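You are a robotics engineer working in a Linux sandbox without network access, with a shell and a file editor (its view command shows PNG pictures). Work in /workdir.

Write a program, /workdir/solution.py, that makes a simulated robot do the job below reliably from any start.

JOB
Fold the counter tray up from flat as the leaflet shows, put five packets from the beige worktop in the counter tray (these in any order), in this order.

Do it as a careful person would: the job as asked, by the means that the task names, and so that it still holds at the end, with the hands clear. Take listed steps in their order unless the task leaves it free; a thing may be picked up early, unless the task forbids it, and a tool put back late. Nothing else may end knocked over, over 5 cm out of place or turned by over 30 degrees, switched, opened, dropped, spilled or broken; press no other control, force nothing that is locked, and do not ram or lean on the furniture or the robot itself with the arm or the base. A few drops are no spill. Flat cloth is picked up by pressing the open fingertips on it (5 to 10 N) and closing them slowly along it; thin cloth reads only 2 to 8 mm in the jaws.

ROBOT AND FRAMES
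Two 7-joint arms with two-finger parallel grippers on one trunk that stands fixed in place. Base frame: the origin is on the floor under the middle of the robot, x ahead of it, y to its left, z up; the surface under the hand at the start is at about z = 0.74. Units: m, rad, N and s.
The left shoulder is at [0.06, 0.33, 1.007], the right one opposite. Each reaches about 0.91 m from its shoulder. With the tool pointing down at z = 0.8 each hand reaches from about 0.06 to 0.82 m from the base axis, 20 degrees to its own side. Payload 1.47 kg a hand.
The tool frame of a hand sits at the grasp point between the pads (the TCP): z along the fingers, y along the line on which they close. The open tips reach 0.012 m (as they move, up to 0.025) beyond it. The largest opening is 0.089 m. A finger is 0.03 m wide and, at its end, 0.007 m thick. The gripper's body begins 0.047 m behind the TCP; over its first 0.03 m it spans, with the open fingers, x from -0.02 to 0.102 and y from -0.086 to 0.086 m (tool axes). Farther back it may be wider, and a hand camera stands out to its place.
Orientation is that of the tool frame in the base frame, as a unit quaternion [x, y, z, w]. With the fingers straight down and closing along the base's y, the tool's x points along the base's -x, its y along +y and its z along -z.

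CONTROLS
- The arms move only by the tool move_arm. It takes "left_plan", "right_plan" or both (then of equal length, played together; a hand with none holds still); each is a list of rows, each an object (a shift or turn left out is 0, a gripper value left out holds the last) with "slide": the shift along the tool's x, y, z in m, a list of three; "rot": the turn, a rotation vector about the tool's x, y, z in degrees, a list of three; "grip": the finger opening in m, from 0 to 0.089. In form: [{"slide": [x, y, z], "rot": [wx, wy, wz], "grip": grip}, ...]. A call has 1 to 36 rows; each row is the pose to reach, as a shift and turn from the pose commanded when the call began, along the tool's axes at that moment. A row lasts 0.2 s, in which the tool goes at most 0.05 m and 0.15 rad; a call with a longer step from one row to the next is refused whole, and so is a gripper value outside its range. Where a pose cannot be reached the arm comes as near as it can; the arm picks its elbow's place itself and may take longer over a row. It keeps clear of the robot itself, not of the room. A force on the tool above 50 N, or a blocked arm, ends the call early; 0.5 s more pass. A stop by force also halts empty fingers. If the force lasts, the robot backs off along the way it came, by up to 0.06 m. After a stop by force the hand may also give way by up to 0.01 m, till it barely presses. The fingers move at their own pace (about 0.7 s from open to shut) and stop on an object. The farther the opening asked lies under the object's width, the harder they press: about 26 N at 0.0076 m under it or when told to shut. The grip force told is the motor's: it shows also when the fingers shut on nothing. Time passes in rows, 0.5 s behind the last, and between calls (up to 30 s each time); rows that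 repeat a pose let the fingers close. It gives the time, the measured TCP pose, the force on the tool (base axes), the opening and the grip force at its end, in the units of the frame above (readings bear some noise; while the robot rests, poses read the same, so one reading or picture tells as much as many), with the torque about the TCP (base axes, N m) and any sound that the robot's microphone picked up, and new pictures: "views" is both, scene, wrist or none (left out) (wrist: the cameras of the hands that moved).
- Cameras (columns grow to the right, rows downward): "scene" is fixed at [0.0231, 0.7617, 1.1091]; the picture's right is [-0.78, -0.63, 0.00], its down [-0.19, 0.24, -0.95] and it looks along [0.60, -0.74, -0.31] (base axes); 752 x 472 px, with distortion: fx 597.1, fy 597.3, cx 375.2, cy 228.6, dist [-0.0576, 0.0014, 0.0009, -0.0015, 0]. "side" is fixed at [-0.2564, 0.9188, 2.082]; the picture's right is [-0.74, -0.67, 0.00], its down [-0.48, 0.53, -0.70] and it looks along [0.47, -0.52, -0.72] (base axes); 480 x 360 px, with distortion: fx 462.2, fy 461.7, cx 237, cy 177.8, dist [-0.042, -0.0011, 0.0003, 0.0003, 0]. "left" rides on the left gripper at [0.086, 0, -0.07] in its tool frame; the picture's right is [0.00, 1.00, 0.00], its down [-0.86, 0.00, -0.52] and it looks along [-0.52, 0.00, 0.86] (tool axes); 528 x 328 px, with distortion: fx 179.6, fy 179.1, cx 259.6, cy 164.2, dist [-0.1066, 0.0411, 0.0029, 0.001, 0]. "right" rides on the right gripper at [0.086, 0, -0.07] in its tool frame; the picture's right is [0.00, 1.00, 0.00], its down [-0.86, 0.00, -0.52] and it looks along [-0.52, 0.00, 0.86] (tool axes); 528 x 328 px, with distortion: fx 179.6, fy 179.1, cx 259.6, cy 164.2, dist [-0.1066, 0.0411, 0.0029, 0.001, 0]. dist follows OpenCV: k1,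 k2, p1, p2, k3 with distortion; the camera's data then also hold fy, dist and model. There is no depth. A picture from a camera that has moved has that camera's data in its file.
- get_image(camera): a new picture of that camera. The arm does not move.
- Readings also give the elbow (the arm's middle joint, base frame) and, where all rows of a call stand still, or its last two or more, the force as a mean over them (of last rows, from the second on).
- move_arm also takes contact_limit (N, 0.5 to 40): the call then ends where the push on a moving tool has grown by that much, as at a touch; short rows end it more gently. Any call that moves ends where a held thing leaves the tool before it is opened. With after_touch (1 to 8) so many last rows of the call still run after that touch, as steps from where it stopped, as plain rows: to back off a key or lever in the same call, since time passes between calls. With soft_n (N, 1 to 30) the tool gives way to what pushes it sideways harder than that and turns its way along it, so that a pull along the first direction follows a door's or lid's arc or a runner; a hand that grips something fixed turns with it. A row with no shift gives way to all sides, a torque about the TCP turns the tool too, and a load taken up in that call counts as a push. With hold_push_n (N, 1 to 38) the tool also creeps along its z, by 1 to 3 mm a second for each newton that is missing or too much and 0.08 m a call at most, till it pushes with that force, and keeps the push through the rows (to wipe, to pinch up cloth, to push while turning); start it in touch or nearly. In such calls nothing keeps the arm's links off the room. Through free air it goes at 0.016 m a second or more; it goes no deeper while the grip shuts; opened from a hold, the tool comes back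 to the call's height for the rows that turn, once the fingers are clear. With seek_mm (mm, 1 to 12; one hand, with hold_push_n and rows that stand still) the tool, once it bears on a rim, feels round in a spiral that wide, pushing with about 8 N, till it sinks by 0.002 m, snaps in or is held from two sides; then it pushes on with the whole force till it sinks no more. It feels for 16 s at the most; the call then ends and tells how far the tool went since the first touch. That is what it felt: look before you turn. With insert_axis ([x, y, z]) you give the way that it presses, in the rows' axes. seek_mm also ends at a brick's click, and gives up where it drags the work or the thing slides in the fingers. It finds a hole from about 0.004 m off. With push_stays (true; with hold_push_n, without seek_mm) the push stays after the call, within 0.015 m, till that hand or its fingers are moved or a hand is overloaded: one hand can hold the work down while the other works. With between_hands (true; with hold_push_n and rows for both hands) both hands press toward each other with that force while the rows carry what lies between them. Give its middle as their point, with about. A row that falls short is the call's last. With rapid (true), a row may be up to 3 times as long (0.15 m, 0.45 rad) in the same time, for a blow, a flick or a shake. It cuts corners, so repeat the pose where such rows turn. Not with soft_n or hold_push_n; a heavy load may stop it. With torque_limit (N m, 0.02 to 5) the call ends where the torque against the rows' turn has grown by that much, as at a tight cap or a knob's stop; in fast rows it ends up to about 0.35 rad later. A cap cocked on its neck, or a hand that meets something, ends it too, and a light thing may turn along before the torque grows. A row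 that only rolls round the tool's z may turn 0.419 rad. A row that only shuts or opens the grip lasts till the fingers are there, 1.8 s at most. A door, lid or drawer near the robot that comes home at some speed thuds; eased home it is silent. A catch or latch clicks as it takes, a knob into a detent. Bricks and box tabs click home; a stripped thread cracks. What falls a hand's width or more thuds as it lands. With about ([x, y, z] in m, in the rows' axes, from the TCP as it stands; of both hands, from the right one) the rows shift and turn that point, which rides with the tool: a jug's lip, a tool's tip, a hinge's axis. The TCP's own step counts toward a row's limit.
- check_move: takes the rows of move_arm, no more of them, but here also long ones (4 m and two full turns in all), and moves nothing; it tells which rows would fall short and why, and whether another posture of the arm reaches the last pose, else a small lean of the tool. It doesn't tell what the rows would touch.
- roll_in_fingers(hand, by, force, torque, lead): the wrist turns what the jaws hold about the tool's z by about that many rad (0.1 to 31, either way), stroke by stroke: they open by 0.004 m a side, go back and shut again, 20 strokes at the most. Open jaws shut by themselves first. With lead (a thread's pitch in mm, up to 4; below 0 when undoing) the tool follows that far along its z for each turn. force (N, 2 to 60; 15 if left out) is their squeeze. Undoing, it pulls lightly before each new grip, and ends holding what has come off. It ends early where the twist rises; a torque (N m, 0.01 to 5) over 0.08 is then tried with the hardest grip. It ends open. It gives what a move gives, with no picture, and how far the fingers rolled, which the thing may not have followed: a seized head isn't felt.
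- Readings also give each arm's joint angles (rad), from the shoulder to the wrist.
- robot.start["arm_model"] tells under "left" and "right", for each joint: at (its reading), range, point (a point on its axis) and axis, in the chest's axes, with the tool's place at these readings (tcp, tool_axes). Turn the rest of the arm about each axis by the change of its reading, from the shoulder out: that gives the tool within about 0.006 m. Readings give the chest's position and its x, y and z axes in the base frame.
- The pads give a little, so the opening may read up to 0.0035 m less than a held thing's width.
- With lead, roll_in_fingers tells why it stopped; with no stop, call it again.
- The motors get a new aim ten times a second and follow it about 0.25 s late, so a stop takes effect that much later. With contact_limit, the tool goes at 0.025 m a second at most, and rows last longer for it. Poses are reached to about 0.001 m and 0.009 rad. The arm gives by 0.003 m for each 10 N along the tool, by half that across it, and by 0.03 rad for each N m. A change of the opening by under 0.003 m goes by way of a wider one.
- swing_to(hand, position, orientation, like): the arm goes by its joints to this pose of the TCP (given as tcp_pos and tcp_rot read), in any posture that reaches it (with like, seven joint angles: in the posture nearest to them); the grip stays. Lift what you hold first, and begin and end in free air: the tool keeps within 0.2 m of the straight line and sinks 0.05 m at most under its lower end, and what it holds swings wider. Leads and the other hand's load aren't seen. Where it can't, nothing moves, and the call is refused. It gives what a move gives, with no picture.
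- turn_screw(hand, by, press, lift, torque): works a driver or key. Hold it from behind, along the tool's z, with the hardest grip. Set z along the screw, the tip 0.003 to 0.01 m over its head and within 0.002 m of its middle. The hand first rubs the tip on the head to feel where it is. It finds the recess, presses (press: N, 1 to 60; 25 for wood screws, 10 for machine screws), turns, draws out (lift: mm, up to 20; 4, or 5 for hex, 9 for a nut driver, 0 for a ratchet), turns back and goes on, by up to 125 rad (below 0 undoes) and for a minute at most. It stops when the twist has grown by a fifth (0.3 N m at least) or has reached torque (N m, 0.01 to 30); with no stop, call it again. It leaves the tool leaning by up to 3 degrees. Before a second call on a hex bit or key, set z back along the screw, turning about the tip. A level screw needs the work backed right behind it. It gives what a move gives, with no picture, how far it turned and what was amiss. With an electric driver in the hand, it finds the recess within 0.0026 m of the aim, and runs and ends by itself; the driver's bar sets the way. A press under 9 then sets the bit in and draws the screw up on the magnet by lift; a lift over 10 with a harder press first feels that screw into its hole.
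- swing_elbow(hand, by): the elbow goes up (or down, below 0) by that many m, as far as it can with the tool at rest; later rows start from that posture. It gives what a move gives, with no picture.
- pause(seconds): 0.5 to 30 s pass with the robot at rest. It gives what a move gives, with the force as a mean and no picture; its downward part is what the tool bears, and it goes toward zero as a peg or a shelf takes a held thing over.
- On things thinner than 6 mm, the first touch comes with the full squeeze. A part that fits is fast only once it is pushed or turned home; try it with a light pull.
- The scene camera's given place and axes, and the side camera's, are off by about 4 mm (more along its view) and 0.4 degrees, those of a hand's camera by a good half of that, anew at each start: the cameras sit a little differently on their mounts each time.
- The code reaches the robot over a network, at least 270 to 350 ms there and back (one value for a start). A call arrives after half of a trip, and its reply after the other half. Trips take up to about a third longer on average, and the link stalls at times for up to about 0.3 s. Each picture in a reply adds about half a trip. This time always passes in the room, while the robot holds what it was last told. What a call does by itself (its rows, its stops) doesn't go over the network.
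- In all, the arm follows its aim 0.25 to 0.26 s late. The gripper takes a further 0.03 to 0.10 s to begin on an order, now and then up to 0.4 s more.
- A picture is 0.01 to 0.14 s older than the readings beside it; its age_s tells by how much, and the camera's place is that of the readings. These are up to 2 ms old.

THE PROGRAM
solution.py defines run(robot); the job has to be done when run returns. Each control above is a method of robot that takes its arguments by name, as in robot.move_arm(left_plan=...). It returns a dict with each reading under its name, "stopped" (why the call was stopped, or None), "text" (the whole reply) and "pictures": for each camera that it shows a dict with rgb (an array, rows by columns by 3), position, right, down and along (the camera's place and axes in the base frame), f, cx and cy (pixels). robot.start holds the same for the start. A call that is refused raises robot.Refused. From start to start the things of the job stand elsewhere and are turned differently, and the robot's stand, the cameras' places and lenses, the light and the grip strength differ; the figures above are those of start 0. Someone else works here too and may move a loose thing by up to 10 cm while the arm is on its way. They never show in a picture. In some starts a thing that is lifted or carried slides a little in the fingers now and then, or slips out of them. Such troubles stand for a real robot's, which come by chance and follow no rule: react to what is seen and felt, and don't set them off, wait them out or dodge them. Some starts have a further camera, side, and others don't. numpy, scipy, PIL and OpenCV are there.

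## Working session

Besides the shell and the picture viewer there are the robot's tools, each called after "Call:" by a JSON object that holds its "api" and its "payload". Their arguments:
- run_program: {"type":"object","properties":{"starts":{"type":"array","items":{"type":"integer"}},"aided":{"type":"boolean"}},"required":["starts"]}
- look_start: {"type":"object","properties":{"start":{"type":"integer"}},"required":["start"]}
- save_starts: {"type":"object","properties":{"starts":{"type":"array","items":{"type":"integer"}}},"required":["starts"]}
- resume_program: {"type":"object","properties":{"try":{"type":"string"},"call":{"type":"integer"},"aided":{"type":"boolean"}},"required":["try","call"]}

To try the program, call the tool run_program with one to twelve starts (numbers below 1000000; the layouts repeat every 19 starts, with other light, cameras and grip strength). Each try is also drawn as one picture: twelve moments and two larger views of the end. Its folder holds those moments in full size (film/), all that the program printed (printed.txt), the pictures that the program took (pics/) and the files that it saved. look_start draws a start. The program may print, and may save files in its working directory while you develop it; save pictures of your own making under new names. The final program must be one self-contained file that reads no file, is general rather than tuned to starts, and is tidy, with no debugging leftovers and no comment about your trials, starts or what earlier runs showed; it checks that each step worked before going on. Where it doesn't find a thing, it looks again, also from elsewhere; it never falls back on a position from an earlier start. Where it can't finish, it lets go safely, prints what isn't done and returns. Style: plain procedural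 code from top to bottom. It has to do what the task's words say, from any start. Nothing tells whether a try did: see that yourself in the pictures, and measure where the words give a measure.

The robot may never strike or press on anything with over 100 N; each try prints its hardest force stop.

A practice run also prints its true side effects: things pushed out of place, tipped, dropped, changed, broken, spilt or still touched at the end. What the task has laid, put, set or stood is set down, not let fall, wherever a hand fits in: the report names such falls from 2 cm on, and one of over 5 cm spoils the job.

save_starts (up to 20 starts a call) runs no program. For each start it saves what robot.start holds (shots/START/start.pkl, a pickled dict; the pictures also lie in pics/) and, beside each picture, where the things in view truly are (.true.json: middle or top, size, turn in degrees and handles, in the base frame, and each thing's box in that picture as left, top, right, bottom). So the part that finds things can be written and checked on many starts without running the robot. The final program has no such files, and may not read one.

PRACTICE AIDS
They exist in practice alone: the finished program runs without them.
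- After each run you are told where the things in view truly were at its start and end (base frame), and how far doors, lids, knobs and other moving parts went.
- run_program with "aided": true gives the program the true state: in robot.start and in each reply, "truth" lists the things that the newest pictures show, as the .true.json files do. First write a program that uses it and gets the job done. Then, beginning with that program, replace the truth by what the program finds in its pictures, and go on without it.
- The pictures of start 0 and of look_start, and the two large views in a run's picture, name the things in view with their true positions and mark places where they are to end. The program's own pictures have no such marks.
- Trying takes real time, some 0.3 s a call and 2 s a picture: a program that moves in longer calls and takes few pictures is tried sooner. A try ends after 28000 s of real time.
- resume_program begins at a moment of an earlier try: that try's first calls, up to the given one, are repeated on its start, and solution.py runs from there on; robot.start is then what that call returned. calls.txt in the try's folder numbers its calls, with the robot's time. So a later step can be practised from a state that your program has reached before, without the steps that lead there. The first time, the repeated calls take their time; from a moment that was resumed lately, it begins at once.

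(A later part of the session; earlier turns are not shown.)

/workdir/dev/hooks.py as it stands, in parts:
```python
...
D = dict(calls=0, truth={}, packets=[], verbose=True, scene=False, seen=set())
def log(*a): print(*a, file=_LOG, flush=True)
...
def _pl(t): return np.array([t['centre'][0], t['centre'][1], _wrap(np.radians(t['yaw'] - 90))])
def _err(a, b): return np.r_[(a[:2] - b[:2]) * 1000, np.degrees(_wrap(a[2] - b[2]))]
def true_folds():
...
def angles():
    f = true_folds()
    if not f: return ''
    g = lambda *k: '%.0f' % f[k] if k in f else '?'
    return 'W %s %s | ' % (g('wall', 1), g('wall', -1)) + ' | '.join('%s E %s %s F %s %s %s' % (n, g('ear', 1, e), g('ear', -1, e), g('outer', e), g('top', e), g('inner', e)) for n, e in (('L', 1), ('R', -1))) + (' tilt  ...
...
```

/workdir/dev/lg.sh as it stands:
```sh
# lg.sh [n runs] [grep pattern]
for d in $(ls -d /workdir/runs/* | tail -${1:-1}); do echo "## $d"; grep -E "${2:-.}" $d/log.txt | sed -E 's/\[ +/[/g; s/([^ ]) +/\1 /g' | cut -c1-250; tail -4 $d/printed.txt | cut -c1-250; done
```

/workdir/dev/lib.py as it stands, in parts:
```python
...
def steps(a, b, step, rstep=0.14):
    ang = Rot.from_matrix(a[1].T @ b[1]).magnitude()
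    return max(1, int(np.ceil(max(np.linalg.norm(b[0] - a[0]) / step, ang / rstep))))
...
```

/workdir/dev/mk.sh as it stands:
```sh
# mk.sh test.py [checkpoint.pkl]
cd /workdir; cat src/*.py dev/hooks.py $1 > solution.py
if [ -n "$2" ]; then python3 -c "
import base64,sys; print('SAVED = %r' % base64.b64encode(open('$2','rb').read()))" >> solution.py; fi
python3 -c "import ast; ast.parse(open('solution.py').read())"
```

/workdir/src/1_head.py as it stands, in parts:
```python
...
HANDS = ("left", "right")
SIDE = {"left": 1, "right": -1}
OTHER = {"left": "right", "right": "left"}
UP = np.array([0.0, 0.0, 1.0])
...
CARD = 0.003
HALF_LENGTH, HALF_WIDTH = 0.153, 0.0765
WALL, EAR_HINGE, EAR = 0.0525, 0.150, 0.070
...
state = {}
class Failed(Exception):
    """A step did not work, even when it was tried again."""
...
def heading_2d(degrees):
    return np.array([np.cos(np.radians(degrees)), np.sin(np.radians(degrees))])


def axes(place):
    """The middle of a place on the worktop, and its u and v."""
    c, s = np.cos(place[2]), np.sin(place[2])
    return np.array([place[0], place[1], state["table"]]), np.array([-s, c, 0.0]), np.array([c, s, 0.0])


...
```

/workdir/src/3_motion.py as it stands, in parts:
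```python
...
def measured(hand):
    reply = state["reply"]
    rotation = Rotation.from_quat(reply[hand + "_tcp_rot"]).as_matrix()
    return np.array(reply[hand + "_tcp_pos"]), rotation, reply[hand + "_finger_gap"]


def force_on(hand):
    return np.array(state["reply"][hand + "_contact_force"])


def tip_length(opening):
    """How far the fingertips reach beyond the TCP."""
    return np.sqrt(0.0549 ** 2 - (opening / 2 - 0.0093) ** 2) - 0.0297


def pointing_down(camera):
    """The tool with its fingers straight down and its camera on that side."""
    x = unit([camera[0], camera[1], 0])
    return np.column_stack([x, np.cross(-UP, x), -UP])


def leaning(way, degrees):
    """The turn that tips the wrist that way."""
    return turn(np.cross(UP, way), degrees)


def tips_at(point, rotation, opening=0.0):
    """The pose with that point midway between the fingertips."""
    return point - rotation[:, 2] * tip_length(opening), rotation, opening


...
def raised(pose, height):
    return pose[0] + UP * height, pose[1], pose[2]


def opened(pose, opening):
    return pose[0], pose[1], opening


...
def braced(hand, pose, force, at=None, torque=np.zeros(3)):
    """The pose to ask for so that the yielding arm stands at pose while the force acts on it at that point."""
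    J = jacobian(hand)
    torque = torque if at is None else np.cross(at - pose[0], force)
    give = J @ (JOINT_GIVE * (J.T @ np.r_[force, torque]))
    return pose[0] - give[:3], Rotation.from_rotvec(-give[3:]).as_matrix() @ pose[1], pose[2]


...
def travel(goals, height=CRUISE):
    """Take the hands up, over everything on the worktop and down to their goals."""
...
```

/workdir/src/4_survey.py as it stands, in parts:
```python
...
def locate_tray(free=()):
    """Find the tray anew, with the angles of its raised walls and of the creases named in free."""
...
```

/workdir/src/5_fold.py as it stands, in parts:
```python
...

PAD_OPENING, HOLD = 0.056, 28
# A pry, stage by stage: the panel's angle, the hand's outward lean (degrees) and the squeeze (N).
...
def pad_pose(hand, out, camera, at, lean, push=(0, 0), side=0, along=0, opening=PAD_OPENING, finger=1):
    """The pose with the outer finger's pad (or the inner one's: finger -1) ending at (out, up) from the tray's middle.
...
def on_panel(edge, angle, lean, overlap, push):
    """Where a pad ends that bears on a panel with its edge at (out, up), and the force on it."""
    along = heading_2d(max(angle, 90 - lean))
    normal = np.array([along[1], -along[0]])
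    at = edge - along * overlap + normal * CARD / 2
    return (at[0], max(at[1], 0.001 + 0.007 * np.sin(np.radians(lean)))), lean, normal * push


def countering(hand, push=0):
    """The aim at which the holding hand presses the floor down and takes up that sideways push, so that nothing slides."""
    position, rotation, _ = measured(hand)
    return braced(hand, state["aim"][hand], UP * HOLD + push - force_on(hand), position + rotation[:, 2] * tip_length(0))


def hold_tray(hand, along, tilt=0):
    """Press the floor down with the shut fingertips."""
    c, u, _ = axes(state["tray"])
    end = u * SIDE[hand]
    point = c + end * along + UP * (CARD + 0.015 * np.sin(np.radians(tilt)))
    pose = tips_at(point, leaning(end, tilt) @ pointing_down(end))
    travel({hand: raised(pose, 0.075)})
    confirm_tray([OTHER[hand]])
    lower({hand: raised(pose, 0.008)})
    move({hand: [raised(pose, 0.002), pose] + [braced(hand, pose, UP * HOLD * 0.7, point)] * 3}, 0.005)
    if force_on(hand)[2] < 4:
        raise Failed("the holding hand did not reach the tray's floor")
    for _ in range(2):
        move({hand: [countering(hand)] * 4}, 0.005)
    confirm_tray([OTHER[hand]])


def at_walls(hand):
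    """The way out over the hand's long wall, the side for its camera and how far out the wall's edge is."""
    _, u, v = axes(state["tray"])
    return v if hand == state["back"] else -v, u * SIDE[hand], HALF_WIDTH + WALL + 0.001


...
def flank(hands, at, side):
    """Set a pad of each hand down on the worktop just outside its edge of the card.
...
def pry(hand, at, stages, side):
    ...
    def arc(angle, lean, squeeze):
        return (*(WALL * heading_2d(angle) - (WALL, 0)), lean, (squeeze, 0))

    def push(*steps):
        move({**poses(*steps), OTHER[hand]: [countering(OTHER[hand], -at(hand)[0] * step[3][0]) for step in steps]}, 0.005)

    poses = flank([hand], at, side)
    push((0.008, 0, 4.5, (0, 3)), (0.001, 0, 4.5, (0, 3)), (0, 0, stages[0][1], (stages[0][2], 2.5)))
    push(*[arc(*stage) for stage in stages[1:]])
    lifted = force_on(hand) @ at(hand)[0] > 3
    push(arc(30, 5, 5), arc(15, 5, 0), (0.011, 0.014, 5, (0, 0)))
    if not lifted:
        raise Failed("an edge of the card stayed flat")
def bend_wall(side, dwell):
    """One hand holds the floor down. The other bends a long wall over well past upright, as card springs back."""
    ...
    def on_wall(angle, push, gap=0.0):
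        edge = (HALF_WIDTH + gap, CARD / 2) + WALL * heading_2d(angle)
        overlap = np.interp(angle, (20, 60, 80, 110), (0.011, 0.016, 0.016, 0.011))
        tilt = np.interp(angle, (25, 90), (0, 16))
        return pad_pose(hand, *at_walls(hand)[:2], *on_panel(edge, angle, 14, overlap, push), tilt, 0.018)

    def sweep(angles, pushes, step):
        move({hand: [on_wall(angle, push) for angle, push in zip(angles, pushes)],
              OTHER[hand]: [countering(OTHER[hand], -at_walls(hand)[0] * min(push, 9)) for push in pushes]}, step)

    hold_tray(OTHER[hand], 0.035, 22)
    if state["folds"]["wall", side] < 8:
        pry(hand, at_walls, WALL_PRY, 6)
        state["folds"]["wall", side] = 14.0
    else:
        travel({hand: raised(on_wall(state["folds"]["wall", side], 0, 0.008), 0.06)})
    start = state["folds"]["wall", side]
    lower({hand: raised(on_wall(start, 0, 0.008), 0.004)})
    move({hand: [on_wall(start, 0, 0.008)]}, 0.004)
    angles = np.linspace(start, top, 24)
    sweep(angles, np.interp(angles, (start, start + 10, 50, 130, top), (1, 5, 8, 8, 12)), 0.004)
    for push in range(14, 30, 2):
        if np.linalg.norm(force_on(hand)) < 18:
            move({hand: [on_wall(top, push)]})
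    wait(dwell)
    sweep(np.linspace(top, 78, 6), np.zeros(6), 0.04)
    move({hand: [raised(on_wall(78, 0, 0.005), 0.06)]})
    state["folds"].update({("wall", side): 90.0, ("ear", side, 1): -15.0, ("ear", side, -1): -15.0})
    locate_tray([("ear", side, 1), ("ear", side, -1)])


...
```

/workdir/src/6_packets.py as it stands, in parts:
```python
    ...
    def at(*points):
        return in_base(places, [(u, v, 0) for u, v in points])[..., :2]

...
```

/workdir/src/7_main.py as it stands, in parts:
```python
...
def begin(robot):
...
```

```bash
cd /workdir && grep -h RES runs/05[3-6]*/log.txt | cut -c1-200; for r in 054_start0 055_start0; do sed -n '/^def run/,$p' runs/$r/solution.py | tail -45 | grep -v SAVED | cut -c1-220; done; tail -3 runs/070_start3/calls.txt
```

```text
RES 0.006 8 {} -1 ['4/9', '6/8', '7/7', '10/7'] [-50. -40. -60.] [-12.9  -8.1 -13.6]
RES 0.006 8 {} 1 ['9/6', '9/9', '9/7', '7/7'] [37.1 31.9 46.4] [ 3.1  3.9 11.5]
RES 0.006 8 {} -1 ['6/6', '6/5', '12/6', '6/7'] [-46.9 -36.1 -48.5] [ -4.9  -3.1 -13.6]
RES 0.006 8 {} 1 ['6/6', '7/7', '6/7', '9/10'] [45.1 36.9 46.4] [ 2.1  3.9 29. ]
RES 0.003 8 {} -1 ['6/7', '4/3', '8/9', '8/8'] [-47.9 -36.1 -31. ] [ -8.9  -6.1 -13.6]
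RES 0.003 8 {} 1 ['8/6', '9/7', '9/9', '3/4'] [41.1 33.9 46.4] [ 2.1  4.9 29. ]
RES 0.003 8 {} -1 ['8/8', '7/5', '8/9', '9/8'] [-47.9 -35.1 -31. ] [-7.9 -6.1  3.9]
RES 0.003 8 {} 1 ['8/6', 'STOP'] [42.1 33.9 63.9] [40.1 32.9 63.9]
RES 0.006 4 {} -1 ['4/5', '5/3', '5/3', '4/5'] [-9.9 -7.1  3.9] [-3.9 -1.1  3.9]
RES 0.006 4 {} 1 ['6/4', '5/6', '4/5', '6/5'] [46.1 38.9 63.9] [ 3.1  2.9 29. ]
RES 0.006 4 {} -1 ['5/4', '4/4', '4/6', '6/5'] [-46.9 -37.1 -31. ] [ -6.9  -4.1 -13.6]
RES 0.006 4 {} 1 ['7/4', '6/5', '4/7', '6/6'] [43.1 35.9 46.4] [ 3.1  3.9 11.5]
RES 0.003 4 {} -1 ['4/3', '4/4', 'STOP'] [-46.9 -36.1 -48.5] [-36.9 -27.1 -31. ]
RES 0.003 4 {} 1 ['6/6', 'STOP'] [13.1 12.9 29. ] [10.1  9.9 29. ]
RES 0.003 4 {} -1 ['6/6', '5/5', '5/4', '6/7'] [-39.9 -30.1 -31. ] [-12.9  -8.1 -13.6]
RES 0.003 4 {} 1 ['6/4', '6/6', '4/6', '6/3'] [37.1 31.9 46.4] [ 4.1  5.9 29. ]
RES 0.003 6 {'contact_limit': 15} -1 ['6/7', '7/6', '6/6', 'T5/0'] [-45.9 -34.1 -31. ] [-15.9 -10.1   3.9]
RES 0.003 6 {'contact_limit': 15} 1 ['5/6', 'T6/1', 'T5/5', 'T4/2'] [34.1 29.9 63.9] [ 5.1  8.9 46.4]
RES 0.003 6 {'contact_limit': 15} -1 ['4/6', '5/7', 'T2/6', '6/9'] [-44.9 -31.1 -13.6] [-12.9  -9.1   3.9]
RES 0.003 6 {'contact_limit': 15} 1 ['6/6', 'T4/1', '7/10', 'T4/5'] [37.1 30.9 63.9] [ 1.1  5.9 29. ]
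RES 15 0 0 [-1.1 -2.4] ['6/4', '6/4', 'T2/4', 'T4/2'] [-50. -40. -60.] [-21.9 -15.1 -29.6]
RES 15 0 0 [-2.1 -2.4] ['6/6', 'T2/6', 'T-0/6', 'STOP'] [28.1 24.9 30.4] [20.1 19.9 30.4]
RES 15 0 0 [-2.4 -2.5] ['7/6', 'T1/1', '5/7', 'T1/1'] [-29.9 -20.1 -29.6] [-10.9  -6.1   5.3]
RES 15 0 0 [-1.1 -2.4] ['8/4', 'T5/4', 'T2/3', 'T2/4'] [39.1 33.9 65.3] [24.1 22.9 30.4]
RES 12 12 0 [-2.2 -3.8] ['6/6', '4/5', '5/5', '5/7'] [-25.9 -17.1 -29.6] [-5.9 -5.1  5.3]
RES 12 12 0 [-2.4 -2.4] ['3/8', 'T3/4', 'T6/5', 'T5/5'] [44.1 34.9 65.3] [18.1 17.9 30.4]
RES 12 12 0 [-3.6 -3.9] ['5/9', '6/6', 'STOP'] [-31.9 -22.1 -29.6] [-24.9 -17.1 -12.2]
RES 12 12 0 [-2.5 -3.8] ['4/7', 'T4/3', 'T4/4', 'T2/1'] [25.1 22.9 47.8] [ 7.1  9.9 12.9]
RES 0 12 0 [-2.6 -2.6] ['5/6', '3/3', 'T0/0', '7/7'] [-42.9 -30.1 -47.1] [ -9.9  -7.1 -12.2]
RES 0 12 0 [-2.4 -2.3] ['6/7', 'STOP'] [40.1 32.9 47.8] [35.1 29.9 47.8]
RES 0 12 0 [-2.5 -2.6] ['3/7', '4/4', '5/6', '5/5'] [-14.9 -10.1 -12.2] [-4.9 -3.1  5.3]
RES 0 12 0 [-2.5 -2.4] ['5/5', 'T3/4', 'STOP'] [45.1 36.9 65.3] [37.1 30.9 65.3]
RES 0 0 0.04 [-0.9 -2.4] ['5/4', '4/4', '4/5', '5/7'] [-12.9  -9.1   5.3] [-5.9 -1.1  5.3]
RES 0 0 0.04 [-0.9 -2.3] ['6/7', 'T5/3', 'T5/2', 'T3/0'] [44.1 38.9 65.3] [27.1 24.9 47.8]
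RES 0 0 0.04 [-0.9 -0.9] ['6/6', '5/4', '4/5', '6/9'] [-22.9 -15.1 -12.2] [-7.9 -2.1  5.3]
RES 0 0 0.04 [-0.6 -0.8] ['6/6', 'T1/6', 'T2/2', '4/3'] [42.1 37.9 65.3] [16.1 11.9 47.8]
RES 12 0 0.04 [-2.  -2.4] ['6/5', '6/6', 'T6/2', 'T3/4'] [-33.9 -28.1 -12.2] [-14.9  -7.1 -12.2]
RES 12 0 0.04 [-1.  -2.4] ['4/6', 'T5/3', 'T1/5', 'T3/4'] [35.1 32.9 47.8] [14.1 14.9 30.4]
RES 12 0 0.04 [-1.  -2.2] ['4/7', 'T5/3', '5/8', '7/8'] [-35.9 -25.1 -29.6] [-11.9  -2.1   5.3]
RES 12 0 0.04 [ 0.6 -2.1] ['6/6', 'T1/4', 'T3/4', 'T2/0'] [38.1 37.9 65.3] [ 6.1  7.9 12.9]
def run(robot):
    begin(robot); D['verbose'] = False
    def poses(place, height):
        c, u, _ = axes(place)
        return {hand: tips_at(c + u * side * 0.105 + UP * (CARD + height), pointing_down(u * side)) for hand, side in SIDE.items()}
    state['aim'] = {h: opened(measured(h), 0) for h in HANDS}
    locate_tray(); home = state['tray'].copy()
    for step, press, opts in ((0.006, 8, {}), (0.003, 8, {}), (0.006, 4, {}), (0.003, 4, {}), (0.003, 6, dict(contact_limit=15))):
        for d in (-1, 1, -1, 1):
            goal = home + (d < 0) * np.array([-0.05, -0.04, -0.06]); start = state['tray']
            travel(poses(start, 0.05), 0.05); lower(poses(start, 0.003))
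            heights = {hand: height - press / 4000 for hand, height in feel_down(poses(start, 0)).items()}
            res = []
            for place in np.linspace(start, goal, 4):
                try:
                    ok = move({hand: [poses(place, heights[hand])[hand]] for hand in HANDS}, step, **opts)
                except Failed as e:
                    res.append('STOP'); break
                res.append('%s%.0f/%.0f' % ('' if ok else 'T', *[force_on(h)[2] for h in HANDS]))
                for hand in HANDS: heights[hand] += (force_on(hand)[2] - press) / STIFFNESS
            move({hand: [raised(state['aim'][hand], 0.02)] for hand in HANDS})
            state['robot'].get_image(camera='scene'); state['tray'] = _pl(D['truth']['counter tray'])
            log('RES', step, press, opts, d, res, (goal - start) * 1000, (goal - state['tray']) * 1000)
def run(robot):
    begin(robot); D['verbose'] = False
    state['aim'] = {h: opened(measured(h), 0) for h in HANDS}
    locate_tray(); home = state['tray'].copy(); step, press, opts = 0.004, 6, dict(contact_limit=12)
    for t1, t2, op in ((15, 0, 0), (12, 12, 0), (0, 12, 0), (0, 0, 0.04), (12, 0, 0.04)):
        def poses(place, height):
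            c, u, v = axes(place)
            return {hand: tips_at(c + u * side * 0.105 + UP * (CARD + height + 0.015 * np.sin(np.radians(t1)) + 0.007 * np.sin(np.radians(t2))), leaning(u * side, t1) @ leaning(-v, t2) @ pointing_down(u * side), op) for 
        for d in (-1, 1, -1, 1):
            goal = home + (d < 0) * np.array([-0.05, -0.04, -0.06]); start = state['tray']
            travel(poses(start, 0.05), 0.05); lower(poses(start, 0.004))
            felt = feel_down(poses(start, 0))
            heights = {hand: height - press / 4000 for hand, height in felt.items()}
            res = []
            for place in np.linspace(start, goal, 4):
                try:
                    ok = move({hand: [poses(place, heights[hand])[hand]] for hand in HANDS}, step, **opts)
                except Failed as e:
                    res.append('STOP'); break
                res.append('%s%.0f/%.0f' % ('' if ok else 'T', *[force_on(h)[2] for h in HANDS]))
                if ok:
                    for hand in HANDS: heights[hand] += (force_on(hand)[2] - press) / STIFFNESS
            move({hand: [raised(state['aim'][hand], 0.02)] for hand in HANDS})
            state['robot'].get_image(camera='scene'); state['tray'] = _pl(D['truth']['counter tray'])
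            log('RES', t1, t2, op, np.array(list(felt.values())) * 1000, res, (goal - start) * 1000, (goal - state['tray']) * 1000)
73 129.1 s move_arm
74 130.6 s move_arm
75 131.0 s get_image
```

```bash
cd /workdir && python3 - <<'E'
s=open('src/5_fold.py').read()
a=s.index('def countering'); b=s.index('def hold_tray')
s=s[:a]+'''def counter(hand, poses, pushes, step, every=1):
    """Take a hand through poses in which it pushes on the tray with these forces, from its present one on.

    The hand that holds the tray down pushes against it just as hard, so that the tray doesn't slide.
    """
    holder = OTHER[hand]
    for i in range(0, len(poses), every):
        position, rotation, _ = measured(holder)
        changes = [(pushes[i] - push - force_on(hand)) * (1, 1, 0) + UP * HOLD - force_on(holder) for push in pushes[i + 1:i + every + 1]]
        aims = [braced(holder, state["aim"][holder], change * 1.2, position + rotation[:, 2] * tip_length(0)) for change in changes]
        move({hand: poses[i:i + every] + poses[i:i + every][-1:], holder: aims}, step)


'''+s[b:]
s=s.replace('''    move({hand: [raised(pose, 0.002), pose] + [braced(hand, pose, UP * HOLD * 0.7, point)] * 3}, 0.005)
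    if force_on(hand)[2] < 4:
        raise Failed("the holding hand did not reach the tray's floor")
    for _ in range(2):
        move({hand: [countering(hand)] * 4}, 0.005)
''','''    move({hand: [raised(pose, 0.002), pose, braced(hand, pose, UP * HOLD, point)]}, 0.005)
    move({hand: [state["aim"][hand]] * 8}, hold_push_n=HOLD)
    if force_on(hand)[2] < HOLD / 2:
        raise Failed("the holding hand did not reach the tray's floor")
''')
s=s.replace('''        move({**poses(*steps), OTHER[hand]: [countering(OTHER[hand], -at(hand)[0] * step[3][0]) for step in steps]}, 0.005)

    poses = flank([hand], at, side)
    push((0.008, 0, 4.5, (0, 3)), (0.001, 0, 4.5, (0, 3)), (0, 0, stages[0][1], (stages[0][2], 2.5)))
    push(*[arc(*stage) for stage in stages[1:]])
    lifted = force_on(hand) @ at(hand)[0] > 3
    push(arc(30, 5, 5), arc(15, 5, 0), (0.011, 0.014, 5, (0, 0)))
''','''        counter(hand, poses(*steps[1:])[hand], [at(hand)[0] * step[3][0] for step in steps], 0.005)

    poses = flank([hand], at, side)
    move(poses((0.008, 0, 4.5, (0, 2)), (0.001, 0, 4.5, (0, 2))), 0.005)
    push(*[(0, 0, stages[0][1], (stages[0][2] * share, 1)) for share in (0, 0.3, 0.65, 1)], *[arc(*stage) for stage in stages[1:]])
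    lifted = force_on(hand) @ at(hand)[0] > 3
    push(arc(*stages[-1]), arc(33, 5, 6), arc(20, 5, 0), (0.011, 0.014, 5, (0, 0)))
''')
s=s.replace('''    def sweep(angles, pushes, step):
        move({hand: [on_wall(angle, push) for angle, push in zip(angles, pushes)],
              OTHER[hand]: [countering(OTHER[hand], -at_walls(hand)[0] * min(push, 9)) for push in pushes]}, step)
''','''    def sweep(angles, pushes, step):
        counter(hand, [on_wall(angle, push) for angle, push in zip(angles, pushes)][1:], [at_walls(hand)[0] * min(push, 9) for push in pushes], step, 3)
''')
s=s.replace('''    angles = np.linspace(start, top, 24)
    sweep(angles, np.interp(angles, (start, start + 10, 50, 130, top), (1, 5, 8, 8, 12)), 0.004)
''','''    angles = np.r_[start, np.linspace(start, top, 24)]
    sweep(angles, np.r_[0, np.interp(angles[1:], (start, start + 10, 50, 130, top), (1, 5, 8, 8, 12))], 0.004)
''')
s=s.replace("sweep(np.linspace(top, 78, 6), np.zeros(6), 0.04)","sweep(np.linspace(top, 78, 7), np.r_[9, 3, np.zeros(5)], 0.04)")
s=s.replace('''PAD_OPENING, HOLD = 0.056, 28''','''PAD_OPENING, HOLD = 0.056, 32''')
open('src/5_fold.py','w').write(s)
E
cat > dev/t.py <<'E'
def run(robot):
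    begin(robot)
    global move
    m = move
    def split(ways, step=0.04, **o):
        r = m(ways, step, **o)
        if sys._getframe(1).f_code.co_name == 'counter':
            state['robot'].get_image(camera='scene'); log('      ', angles()[:9], D['truth']['counter tray']['centre'], D['truth']['counter tray']['yaw'])
        return r
    move = split
    try: locate_tray(); bend_wall(1, 1); bend_wall(-1, 1)
    except Failed as e: log('FAILED', e); state['robot'].get_image(camera='scene'); log(angles())
E
sh dev/mk.sh dev/t.py runs/064_start3/cp_55.pkl
```

```text
(no output)
```

Call:
{"api": "resume_program", "payload": {"try": "064_start3", "call": 55, "aided": true}}

```text
start 3: the program ran to its end; ended at 144 s after 34 calls; force stops 1, the hardest at 50 N; side effects: counter tray is still touched; picture: runs/071_start3/film.png
truly, at the start (base frame, m): counter tray middle [0.597, 0.04, 0.741], turned -113.0 degrees; packet middle [0.455, 0.416, 0.76], turned -97.0 degrees; counter tray inside top [0.6, 0.039, 0.743], turned -113.0 degrees; packet middle [0.553, 0.356, 0.76], turned -106.0 degrees; packet middle [0.565, -0.295, 0.76], turned -85.0 degrees; packet middle [0.472, -0.268, 0.76], turned -111.0 degrees; packet middle [0.695, 0.38, 0.76], turned -88.0 degrees; counter tray left front ear middle [0.574, 0.25, 0.741], turned to 0.0 degrees (shut 90.0, open 0.0); counter tray left inner wall middle [0.689, 0.261, 0.741], turned to 0.0 degrees (shut 90.0, open 0.0); counter tray left wall top middle [0.677, 0.234, 0.741], turned to 0.0 degrees (shut 90.0, open 0.0); counter tray left outer wall middle [0.666, 0.206, 0.741], turned to 0.0 degrees (shut 90.0, open 0.0); counter tray right front ear middle [0.432, -0.091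, 0.741], turned to 0.0 degrees (shut 90.0, open 0.0); counter tray front wall middle [0.501, 0.08, 0.741], turned to 0.0 degrees (shut 90.0, open 0.0); counter tray right outer wall middle [0.527, -0.126, 0.741], turned to 0.0 degrees (shut 90.0, open 0.0); counter tray right wall top middle [0.516, -0.153, 0.741], turned to 0.0 degrees (shut 90.0, open 0.0); counter tray right inner wall middle [0.505, -0.181, 0.741], turned to 0.0 degrees (shut 90.0, open 0.0)
truly, at the end (base frame, m): counter tray middle [0.532, 0.023, 0.741], turned -113.0 degrees; packet middle [0.566, -0.324, 0.76], turned -86.0 degrees; counter tray inside top [0.536, 0.021, 0.743], turned -113.0 degrees; packet middle [0.443, -0.343, 0.76], turned -111.0 degrees; packet middle [0.455, 0.416, 0.76], turned -97.0 degrees; packet middle [0.695, 0.38, 0.76], turned -88.0 degrees; packet middle [0.553, 0.356, 0.76], turned -106.0 degrees; counter tray back wall middle [0.627, -0.017, 0.742], turned to 0.0 degrees (shut 90.0, open 0.0); counter tray front wall middle [0.437, 0.062, 0.742], turned to 0.1 degrees (shut 90.0, open 0.0); counter tray left outer wall middle [0.601, 0.189, 0.742], turned to 0.7 degrees (shut 90.0, open 0.0); counter tray left wall top middle [0.612, 0.216, 0.742], turned to -0.0 degrees (shut 90.0, open 0.0); counter tray left back ear middle [0.697, 0.154, 0.742], turned to 0.0 degrees (shut 90.0, open 0.0); counter tray left front ear middle [0.509, 0.232, 0.742], turned to 0.3 degrees (shut 90.0, open 0.0); counter tray right back ear middle [0.555, -0.187, 0.742], turned to 0.0 degrees (shut 90.0, open 0.0); counter tray left inner wall middle [0.624, 0.244, 0.743], turned to -0.0 degrees (shut 90.0, open 0.0); counter tray right outer wall middle [0.463, -0.144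, 0.742], turned to 0.1 degrees (shut 90.0, open 0.0)
truly, parts that move: counter tray left front ear turns from 90 (shut) to 0 (open) degrees: 0 at the start, 0 to 0.3 on the way, 0.3 at the end; counter tray left inner wall turns from 90 (shut) to 0 (open) degrees: 0 at the start, 0 to 0 on the way, -0 at the end; counter tray left wall top turns from 90 (shut) to 0 (open) degrees: 0 at the start, 0 to 0 on the way, -0 at the end; counter tray left outer wall turns from 90 (shut) to 0 (open) degrees: 0 at the start, 0 to 0.8 on the way, 0.7 at the end; counter tray right front ear turns from 90 (shut) to 0 (open) degrees: 0 at the start, 0 to 0 on the way, 0 at the end; counter tray front wall turns from 90 (shut) to 0 (open) degrees: 0 at the start, 0 to 0.1 on the way, 0.1 at the end; counter tray right outer wall turns from 90 (shut) to 0 (open) degrees: 0 at the start, 0 to 0.1 on the way, 0.1 at the end; counter tray right wall top turns from 90 (shut) to 0 (open) degrees: 0 at the start, 0 to 0 on the way, 0 at the end
```

```bash
cd /workdir && sh dev/lg.sh 1 | cut -c1-150 | sed -E 's/split:2//; s/ g[0-9.]+\/[0-9]+//g' | awk '/^ +W/{printf "%s", $0; next}{printf "\n%s", $0}'
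```

```text
## /workdir/runs/071_start3
   57 split:1 l e[0. -0.7 -0.1] f[-1 0 0] | r e[-0.6 0.3 0.3] f[1 0 0] 
  located 59 [535 20 -22] err [0.3 -0.2 -0.5] share 1.00 sd [0.3 0.3 0.1] wall-1=0 wall1=0 || W ? ? | L E 0 0 F -0 0 -0 | R E 0 ? F 0 0 0
   60 split:1 l e[-1.8 -0.9 0.2] f[1 -1 0] 
  confirmed err [-0.3 -0.9 -0.4] share 1.00 sd [0.7 0.4 0.2]
   62 split:1 l e[-1.4 0.4 -0.7] f[-1 0 -1] 
   63 split:1 l e[-4.1 6.6 13.7] f[-2 4 20] 
   64 split:1 l e[-4.3 6.7 13.5] f[3 -5 35] 
  confirmed err [-0.2 -0.9 -0.4] share 0.98 sd [0.7 0.4 0.2]
   66 split:1 l e f[2 -5 35] | r e[-1.2 1.1 0.5] f[0 0 0] 
  confirmed err [0.5 0.2 -0.3] share 0.98 sd [0.8 2. 0.2]
   68 split:1 l e f[2 -5 36] | r e[-1.6 -1. 0.8] f[1 0 0] 
   69 split:1 l e f[2 -4 36] | r e[-1.1 -0.8 -0.1] f[0 1 0] 
   70 split:1 l e f[3 -5 36] | r e[-0.7 -0.5 1. ] f[-1 -1 0] 
   71 split:1 l e f[2 -5 36] | r e[-0.7 -0.7 2.4] f[-1 0 2] 
   72 split:1 l e f[2 -5 35] | r e[-0.7 -0.4 3.7] f[-1 -1 4] 
  felt {'r': np.float64(-1.0)}
   73 split:1 l e f[3 -3 35] | r e[-0.2 1.9 4.6] f[-1 3 6] 
   74 split:1 l e[-4. 4.6 10.4] f[1 -8 31] | r e[-0.6 3.2 5.2] f[0 3 5]        W 0 0 | L [0.534, 0.021, 0.741] -111.0
   76 split:1 l e[-4.8 4.2 10.5] f[-1 -8 30] | r e[-1.7 7.3 6.7] f[-2 8 7]        W 0 0 | L [0.534, 0.021, 0.741] -111.0
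   78 split:1 l e[-3.1 2.4 9.3] f[1 -10 30] | r e[-2.7 11.6 8.3] f[-1 13 5]        W 0 0 | L [0.534, 0.021, 0.741] -111.0
   80 split:1 l e[-3.8 1.2 8.9] f[2 -14 32] | r e[-3.6 11.6 4.5] f[1 16 0]        W 0 0 | L [0.534, 0.021, 0.741] -111.0
   82 split:1 l e[-6.6 0.5 8.4] f[-2 -14 32] | r e[-3.8 11.9 3.3] f[1 15 -1]        W 3 0 | L [0.534, 0.021, 0.741] -111.0
   84 split:1 l e[-5.7 0.2 8.1] f[0 -14 31] | r e[-4.7 10.8 2.3] f[0 15 -1]        W 8 0 | L [0.533, 0.022, 0.741] -112.0
   86 split:1 l e[-6.1 0.5 8.6] f[-1 -14 32] | r e[-4.7 10.7 1.4] f[1 16 -4]        W 14 0 | [0.533, 0.022, 0.741] -112.0
      STOP 88 stopped in row 2 (left hand): the force on the tool passed its limit at 50 N (the readings are from after the stop); the commanded
   88 split:1 l e[-5.6 1.1 9.1] f[1 1 1] | r e[-4.6 8.3 -5. ] f[1 0 -1] 
FAILED stopped in row 2 (left hand): the force on the tool passed its limit at 50 N (the readings are from after the stop); the commanded pose is now 
W 0 0 | L E 0 0 F 1 -0 -0 | R E 0 0 F 0 0 0
```

```bash
cd /workdir && cat > dev/t.py <<'E'
def truth_now():
    state['robot'].get_image(camera='side' if 'side' in D['cams'] else 'scene')
    state['tray'] = _pl(D['truth']['counter tray']); state['folds'].update(true_folds())
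def trial(force, along, tilt, voff, pull, step, opening=0.0, palong=0.018, top=50):
    side = -1; hand = OTHER[state['back']]; holder = OTHER[hand]
    truth_now(); c, u, v = axes(state['tray']); before = state['tray'].copy()
    end = u * SIDE[holder]
    point = c + end * along + v * side * voff + UP * (CARD + 0.015 * np.sin(np.radians(tilt)))
    pose = tips_at(point, leaning(end, tilt) @ pointing_down(end), opening)
    def on_wall(angle, push, gap=0.0):
        edge = (HALF_WIDTH + gap, CARD / 2) + WALL * heading_2d(angle)
        overlap = np.interp(angle, (20, 60, 80, 110), (0.011, 0.016, 0.016, 0.011))
        return pad_pose(hand, *at_walls(hand)[:2], *on_panel(edge, angle, 14, overlap, push), 8, palong)
    start = state['folds']['wall', side]; res = 'ok'
    try:
        travel({holder: raised(pose, 0.02), hand: raised(on_wall(start, 0, 0.008), 0.04)}, 0.08)
        move({holder: [raised(pose, 0.002), pose] + [braced(holder, pose, UP * force * 1.1 - v * side * pull, point)] * 3, hand: [raised(on_wall(start, 0, 0.008), 0.004), on_wall(start, 0, 0.008)]}, 0.008)
        f0 = force_on(holder); res = 'sweep'
        angles = np.linspace(start, top, 7)
        move({hand: [on_wall(a, np.interp(a, (start, start + 10, 50), (1, 5, 8))) for a in angles]}, step)
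        f1, f2 = force_on(holder), force_on(hand); truth_now(); a = state['folds']['wall', side]; d = _err(state['tray'], before); tl = D['truth']['counter tray']['tilt']
        state['tray'] = before; res = 'back'
        move({hand: [on_wall(a, 0) for a in angles[::-2]] + [on_wall(start, 0, 0.008)]}, 0.02)
        res = 'ok wall %.0f tilt %s moved %s hold %s %s push %s' % (a, tl, d, np.round(f0), np.round(f1), np.round(f2))
    except Failed as e:
        res = 'STOP in ' + res + ' ' + str(e)[:32]
    log('RES', (force, along, tilt, voff, pull, step, opening, palong), 'from %.0f' % start, res)
    for _ in range(3):
        try: move({h: [opened(measured(h), state['aim'][h][2])] * 2 + [raised(opened(measured(h), state['aim'][h][2]), 0.06)] for h in HANDS}); break
        except Failed: log('   stop on release')
def run(robot):
    begin(robot); D['verbose'] = False; D['cams'] = ['scene']
    for rep in range(3):
        trial(25, .035, 22, 0, 5, .004)
        trial(14, .035, 22, 0, 3, .004)
        trial(25, .035, 22, 0, 5, .02)
        trial(14, .035, 22, 0.02, 3, .02)
        trial(25, .02, 26, 0, 5, .004, 0, -0.005)
        trial(25, .035, 22, 0, 5, .004, 0.07)
        trial(9, .035, 22, 0.02, 2, .004)
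E
sh dev/mk.sh dev/t.py runs/064_start4/cp_93.pkl
```

```text
(no output)
```

Call:
{"api": "resume_program", "payload": {"try": "064_start4", "call": 93, "aided": true}}

```text
start 4: the program ran to its end; ended at 476 s after 146 calls; force stops 2, the hardest at 50 N; side effects: none; picture: runs/072_start4/film.png
truly, at the start (base frame, m): counter tray middle [0.581, -0.022, 0.741], turned 68.0 degrees; packet middle [0.441, 0.365, 0.76], turned -97.0 degrees; counter tray inside top [0.577, -0.02, 0.743], turned 68.0 degrees; packet middle [0.719, -0.268, 0.76], turned -93.0 degrees; packet middle [0.7, 0.298, 0.76], turned -86.0 degrees; packet middle [0.51, -0.358, 0.76], turned -98.0 degrees; packet middle [0.509, 0.263, 0.76], turned -64.0 degrees; counter tray left back ear middle [0.417, -0.154, 0.741], turned to 0.0 degrees (shut 90.0, open 0.0); counter tray right back ear middle [0.555, 0.187, 0.741], turned to 0.0 degrees (shut 90.0, open 0.0); counter tray left outer wall middle [0.513, -0.189, 0.741], turned to 0.0 degrees (shut 90.0, open 0.0); counter tray left wall top middle [0.502, -0.216, 0.741], turned to 0.0 degrees (shut 90.0, open 0.0); counter tray left inner wall middle [0.491, -0.244, 0.741], turned to 0.0 degrees (shut 90.0, open 0.0); counter tray back wall middle [0.485, 0.017, 0.741], turned to 0.0 degrees (shut 90.0, open 0.0); counter tray left front ear middle [0.606, -0.231, 0.741], turned to 0.0 degrees (shut 90.0, open 0.0); counter tray right wall top middle [0.659, 0.173, 0.741], turned to 0.0 degrees (shut 90.0, open 0.0); counter tray right inner wall middle [0.67, 0.2, 0.741], turned to 0.0 degrees (shut 90.0, open 0.0)
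truly, at the end (base frame, m): counter tray middle [0.563, -0.05, 0.741], turned 53.0 degrees; packet middle [0.526, 0.309, 0.76], turned -63.0 degrees; counter tray inside top [0.56, -0.048, 0.743], turned 53.0 degrees; packet middle [0.696, 0.342, 0.76], turned -84.0 degrees; packet middle [0.441, 0.365, 0.76], turned -97.0 degrees; packet middle [0.51, -0.358, 0.76], turned -98.0 degrees; packet middle [0.719, -0.268, 0.76], turned -93.0 degrees; counter tray back wall middle [0.483, 0.011, 0.753], turned to 26.7 degrees (shut 90.0, open 0.0); counter tray front wall middle [0.622, -0.095, 0.768], turned to 93.5 degrees (shut 90.0, open 0.0); counter tray left outer wall middle [0.454, -0.194, 0.742], turned to 0.2 degrees (shut 90.0, open 0.0); counter tray left back ear middle [0.372, -0.137, 0.753], turned to -0.0 degrees (shut 90.0, open 0.0); counter tray right back ear middle [0.595, 0.157, 0.753], turned to -0.1 degrees (shut 90.0, open 0.0); counter tray left front ear middle [0.533, -0.249, 0.768], turned to -38.3 degrees (shut 90.0, open 0.0); counter tray left wall top middle [0.436, -0.217, 0.742], turned to -0.0 degrees (shut 90.0, open 0.0); counter tray left inner wall middle [0.418, -0.241, 0.742], turned to -0.0 degrees (shut 90.0, open 0.0); counter tray right outer wall middle [0.671, 0.093, 0.742], turned to 0.1 degrees (shut 90.0, open 0.0)
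truly, parts that move: counter tray left back ear turns from 90 (shut) to 0 (open) degrees: 0 at the start, 0 to 0 on the way, -0 at the end; counter tray right back ear turns from 90 (shut) to 0 (open) degrees: 0 at the start, -0.1 to 0 on the way, -0.1 at the end; counter tray left outer wall turns from 90 (shut) to 0 (open) degrees: 0 at the start, 0 to 0.8 on the way, 0.2 at the end; counter tray left wall top turns from 90 (shut) to 0 (open) degrees: 0 at the start, 0 to 0 on the way, -0 at the end; counter tray left inner wall turns from 90 (shut) to 0 (open) degrees: 0 at the start, 0 to 0 on the way, -0 at the end; counter tray back wall turns from 90 (shut) to 0 (open) degrees: 0 at the start, 0 to 50.6 on the way, 26.7 at the end; counter tray left front ear turns from 90 (shut) to 0 (open) degrees: 0 at the start, -38.5 to 0 on the way, -38.3 at the end; counter tray right wall top turns from 90 (shut) to 0 (open) degrees: 0 at the start, 0 to 0 on the way, 0 at the end
```

```bash
cd /workdir; sh dev/lg.sh 1 'RES|release' | cut -c1-200
```

```text
## /workdir/runs/072_start4
RES (25, 0.035, 22, 0, 5, 0.004, 0.0, 0.018) from 20 ok wall 39 tilt 0 moved [3. -4. -1.] hold [8. 1. 24.] [9. -2. 22.] push [-13. 5. 2.]
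RES (14, 0.035, 22, 0, 3, 0.004, 0.0, 0.018) from 18 ok wall 41 tilt 0 moved [4. -2. -2.] hold [4. 0. 14.] [5. -2. 14.] push [-6. 4. -3.]
RES (25, 0.035, 22, 0, 5, 0.02, 0.0, 0.018) from 20 ok wall 45 tilt 0 moved [2. -2. -1.] hold [9. 1. 23.] [8. 0. 23.] push [-12. 4. 2.]
RES (14, 0.035, 22, 0.02, 3, 0.02, 0.0, 0.018) from 22 ok wall 44 tilt 0 moved [4. -4. -3.] hold [4. 1. 12.] [7. -2. 13.] push [-6. 4. -1.]
RES (25, 0.02, 26, 0, 5, 0.004, 0, -0.005) from 22 ok wall 44 tilt 0 moved [-1. 0. 0.] hold [7. -0. 25.] [8. -0. 23.] push [-10. 4. 1.]
RES (25, 0.035, 22, 0, 5, 0.004, 0.07, 0.018) from 23 STOP in ok stopped in row 12 (right hand): 
RES (9, 0.035, 22, 0.02, 2, 0.004, 0.0, 0.018) from 22 ok wall 43 tilt 0 moved [4. -4. -1.] hold [3. -0. 9.] [4. -2. 9.] push [-4. 3. -4.]
RES (25, 0.035, 22, 0, 5, 0.004, 0.0, 0.018) from 23 ok wall 46 tilt 0 moved [0. 0. 0.] hold [9. -1. 26.] [8. -1. 26.] push [-13. 4. 3.]
RES (14, 0.035, 22, 0, 3, 0.004, 0.0, 0.018) from 24 ok wall 42 tilt 0 moved [3. -2. -2.] hold [4. -1. 14.] [3. -3. 15.] push [-4. 5. -1.]
RES (25, 0.035, 22, 0, 5, 0.02, 0.0, 0.018) from 24 ok wall 45 tilt 0 moved [0. 0. 0.] hold [8. 1. 24.] [9. 1. 23.] push [-10. 4. 3.]
RES (14, 0.035, 22, 0.02, 3, 0.02, 0.0, 0.018) from 24 ok wall 44 tilt 0 moved [2. -3. -2.] hold [3. 1. 14.] [3. -2. 14.] push [-5. 4. -1.]
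RES (25, 0.02, 26, 0, 5, 0.004, 0, -0.005) from 24 ok wall 49 tilt 0 moved [0. 0. 0.] hold [6. -2. 22.] [6. -3. 22.] push [-11. 4. 3.]
RES (25, 0.035, 22, 0, 5, 0.004, 0.07, 0.018) from 25 ok wall 49 tilt 0 moved [0. 0. 0.] hold [7. 0. 21.] [6. 0. 20.] push [-9. 4. 3.]
RES (9, 0.035, 22, 0.02, 2, 0.004, 0.0, 0.018) from 26 ok wall 44 tilt 0 moved [5. -3. -1.] hold [0. -0. 12.] [2. -2. 11.] push [-4. 4. -1.]
RES (25, 0.035, 22, 0, 5, 0.004, 0.0, 0.018) from 26 ok wall 46 tilt 0 moved [-1. 1. 0.] hold [8. -0. 24.] [7. -0. 24.] push [-10. 4. 2.]
RES (14, 0.035, 22, 0, 3, 0.004, 0.0, 0.018) from 26 ok wall 44 tilt 0 moved [2. -2. 0.] hold [6. 1. 16.] [4. -2. 18.] push [-5. 4. 1.]
RES (25, 0.035, 22, 0, 5, 0.02, 0.0, 0.018) from 26 ok wall 51 tilt 0 moved [-3. 0. 0.] hold [5. 0. 26.] [6. 1. 25.] push [-9. 6. 3.]
RES (14, 0.035, 22, 0.02, 3, 0.02, 0.0, 0.018) from 27 ok wall 44 tilt 0 moved [2. -2. -2.] hold [5. -0. 15.] [6. -2. 16.] push [-4. 4. 0.]
RES (25, 0.02, 26, 0, 5, 0.004, 0, -0.005) from 27 ok wall 49 tilt 0 moved [-1. 0. 0.] hold [9. -2. 24.] [9. -1. 24.] push [-7. 4. 0.]
RES (25, 0.035, 22, 0, 5, 0.004, 0.07, 0.018) from 27 STOP in ok stopped in row 11 (right hand): 
RES (9, 0.035, 22, 0.02, 2, 0.004, 0.0, 0.018) from 27 ok wall 46 tilt 0 moved [2. -4. -1.] hold [3. 0. 10.] [2. -2. 12.] push [-3. 3. -2.]
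```

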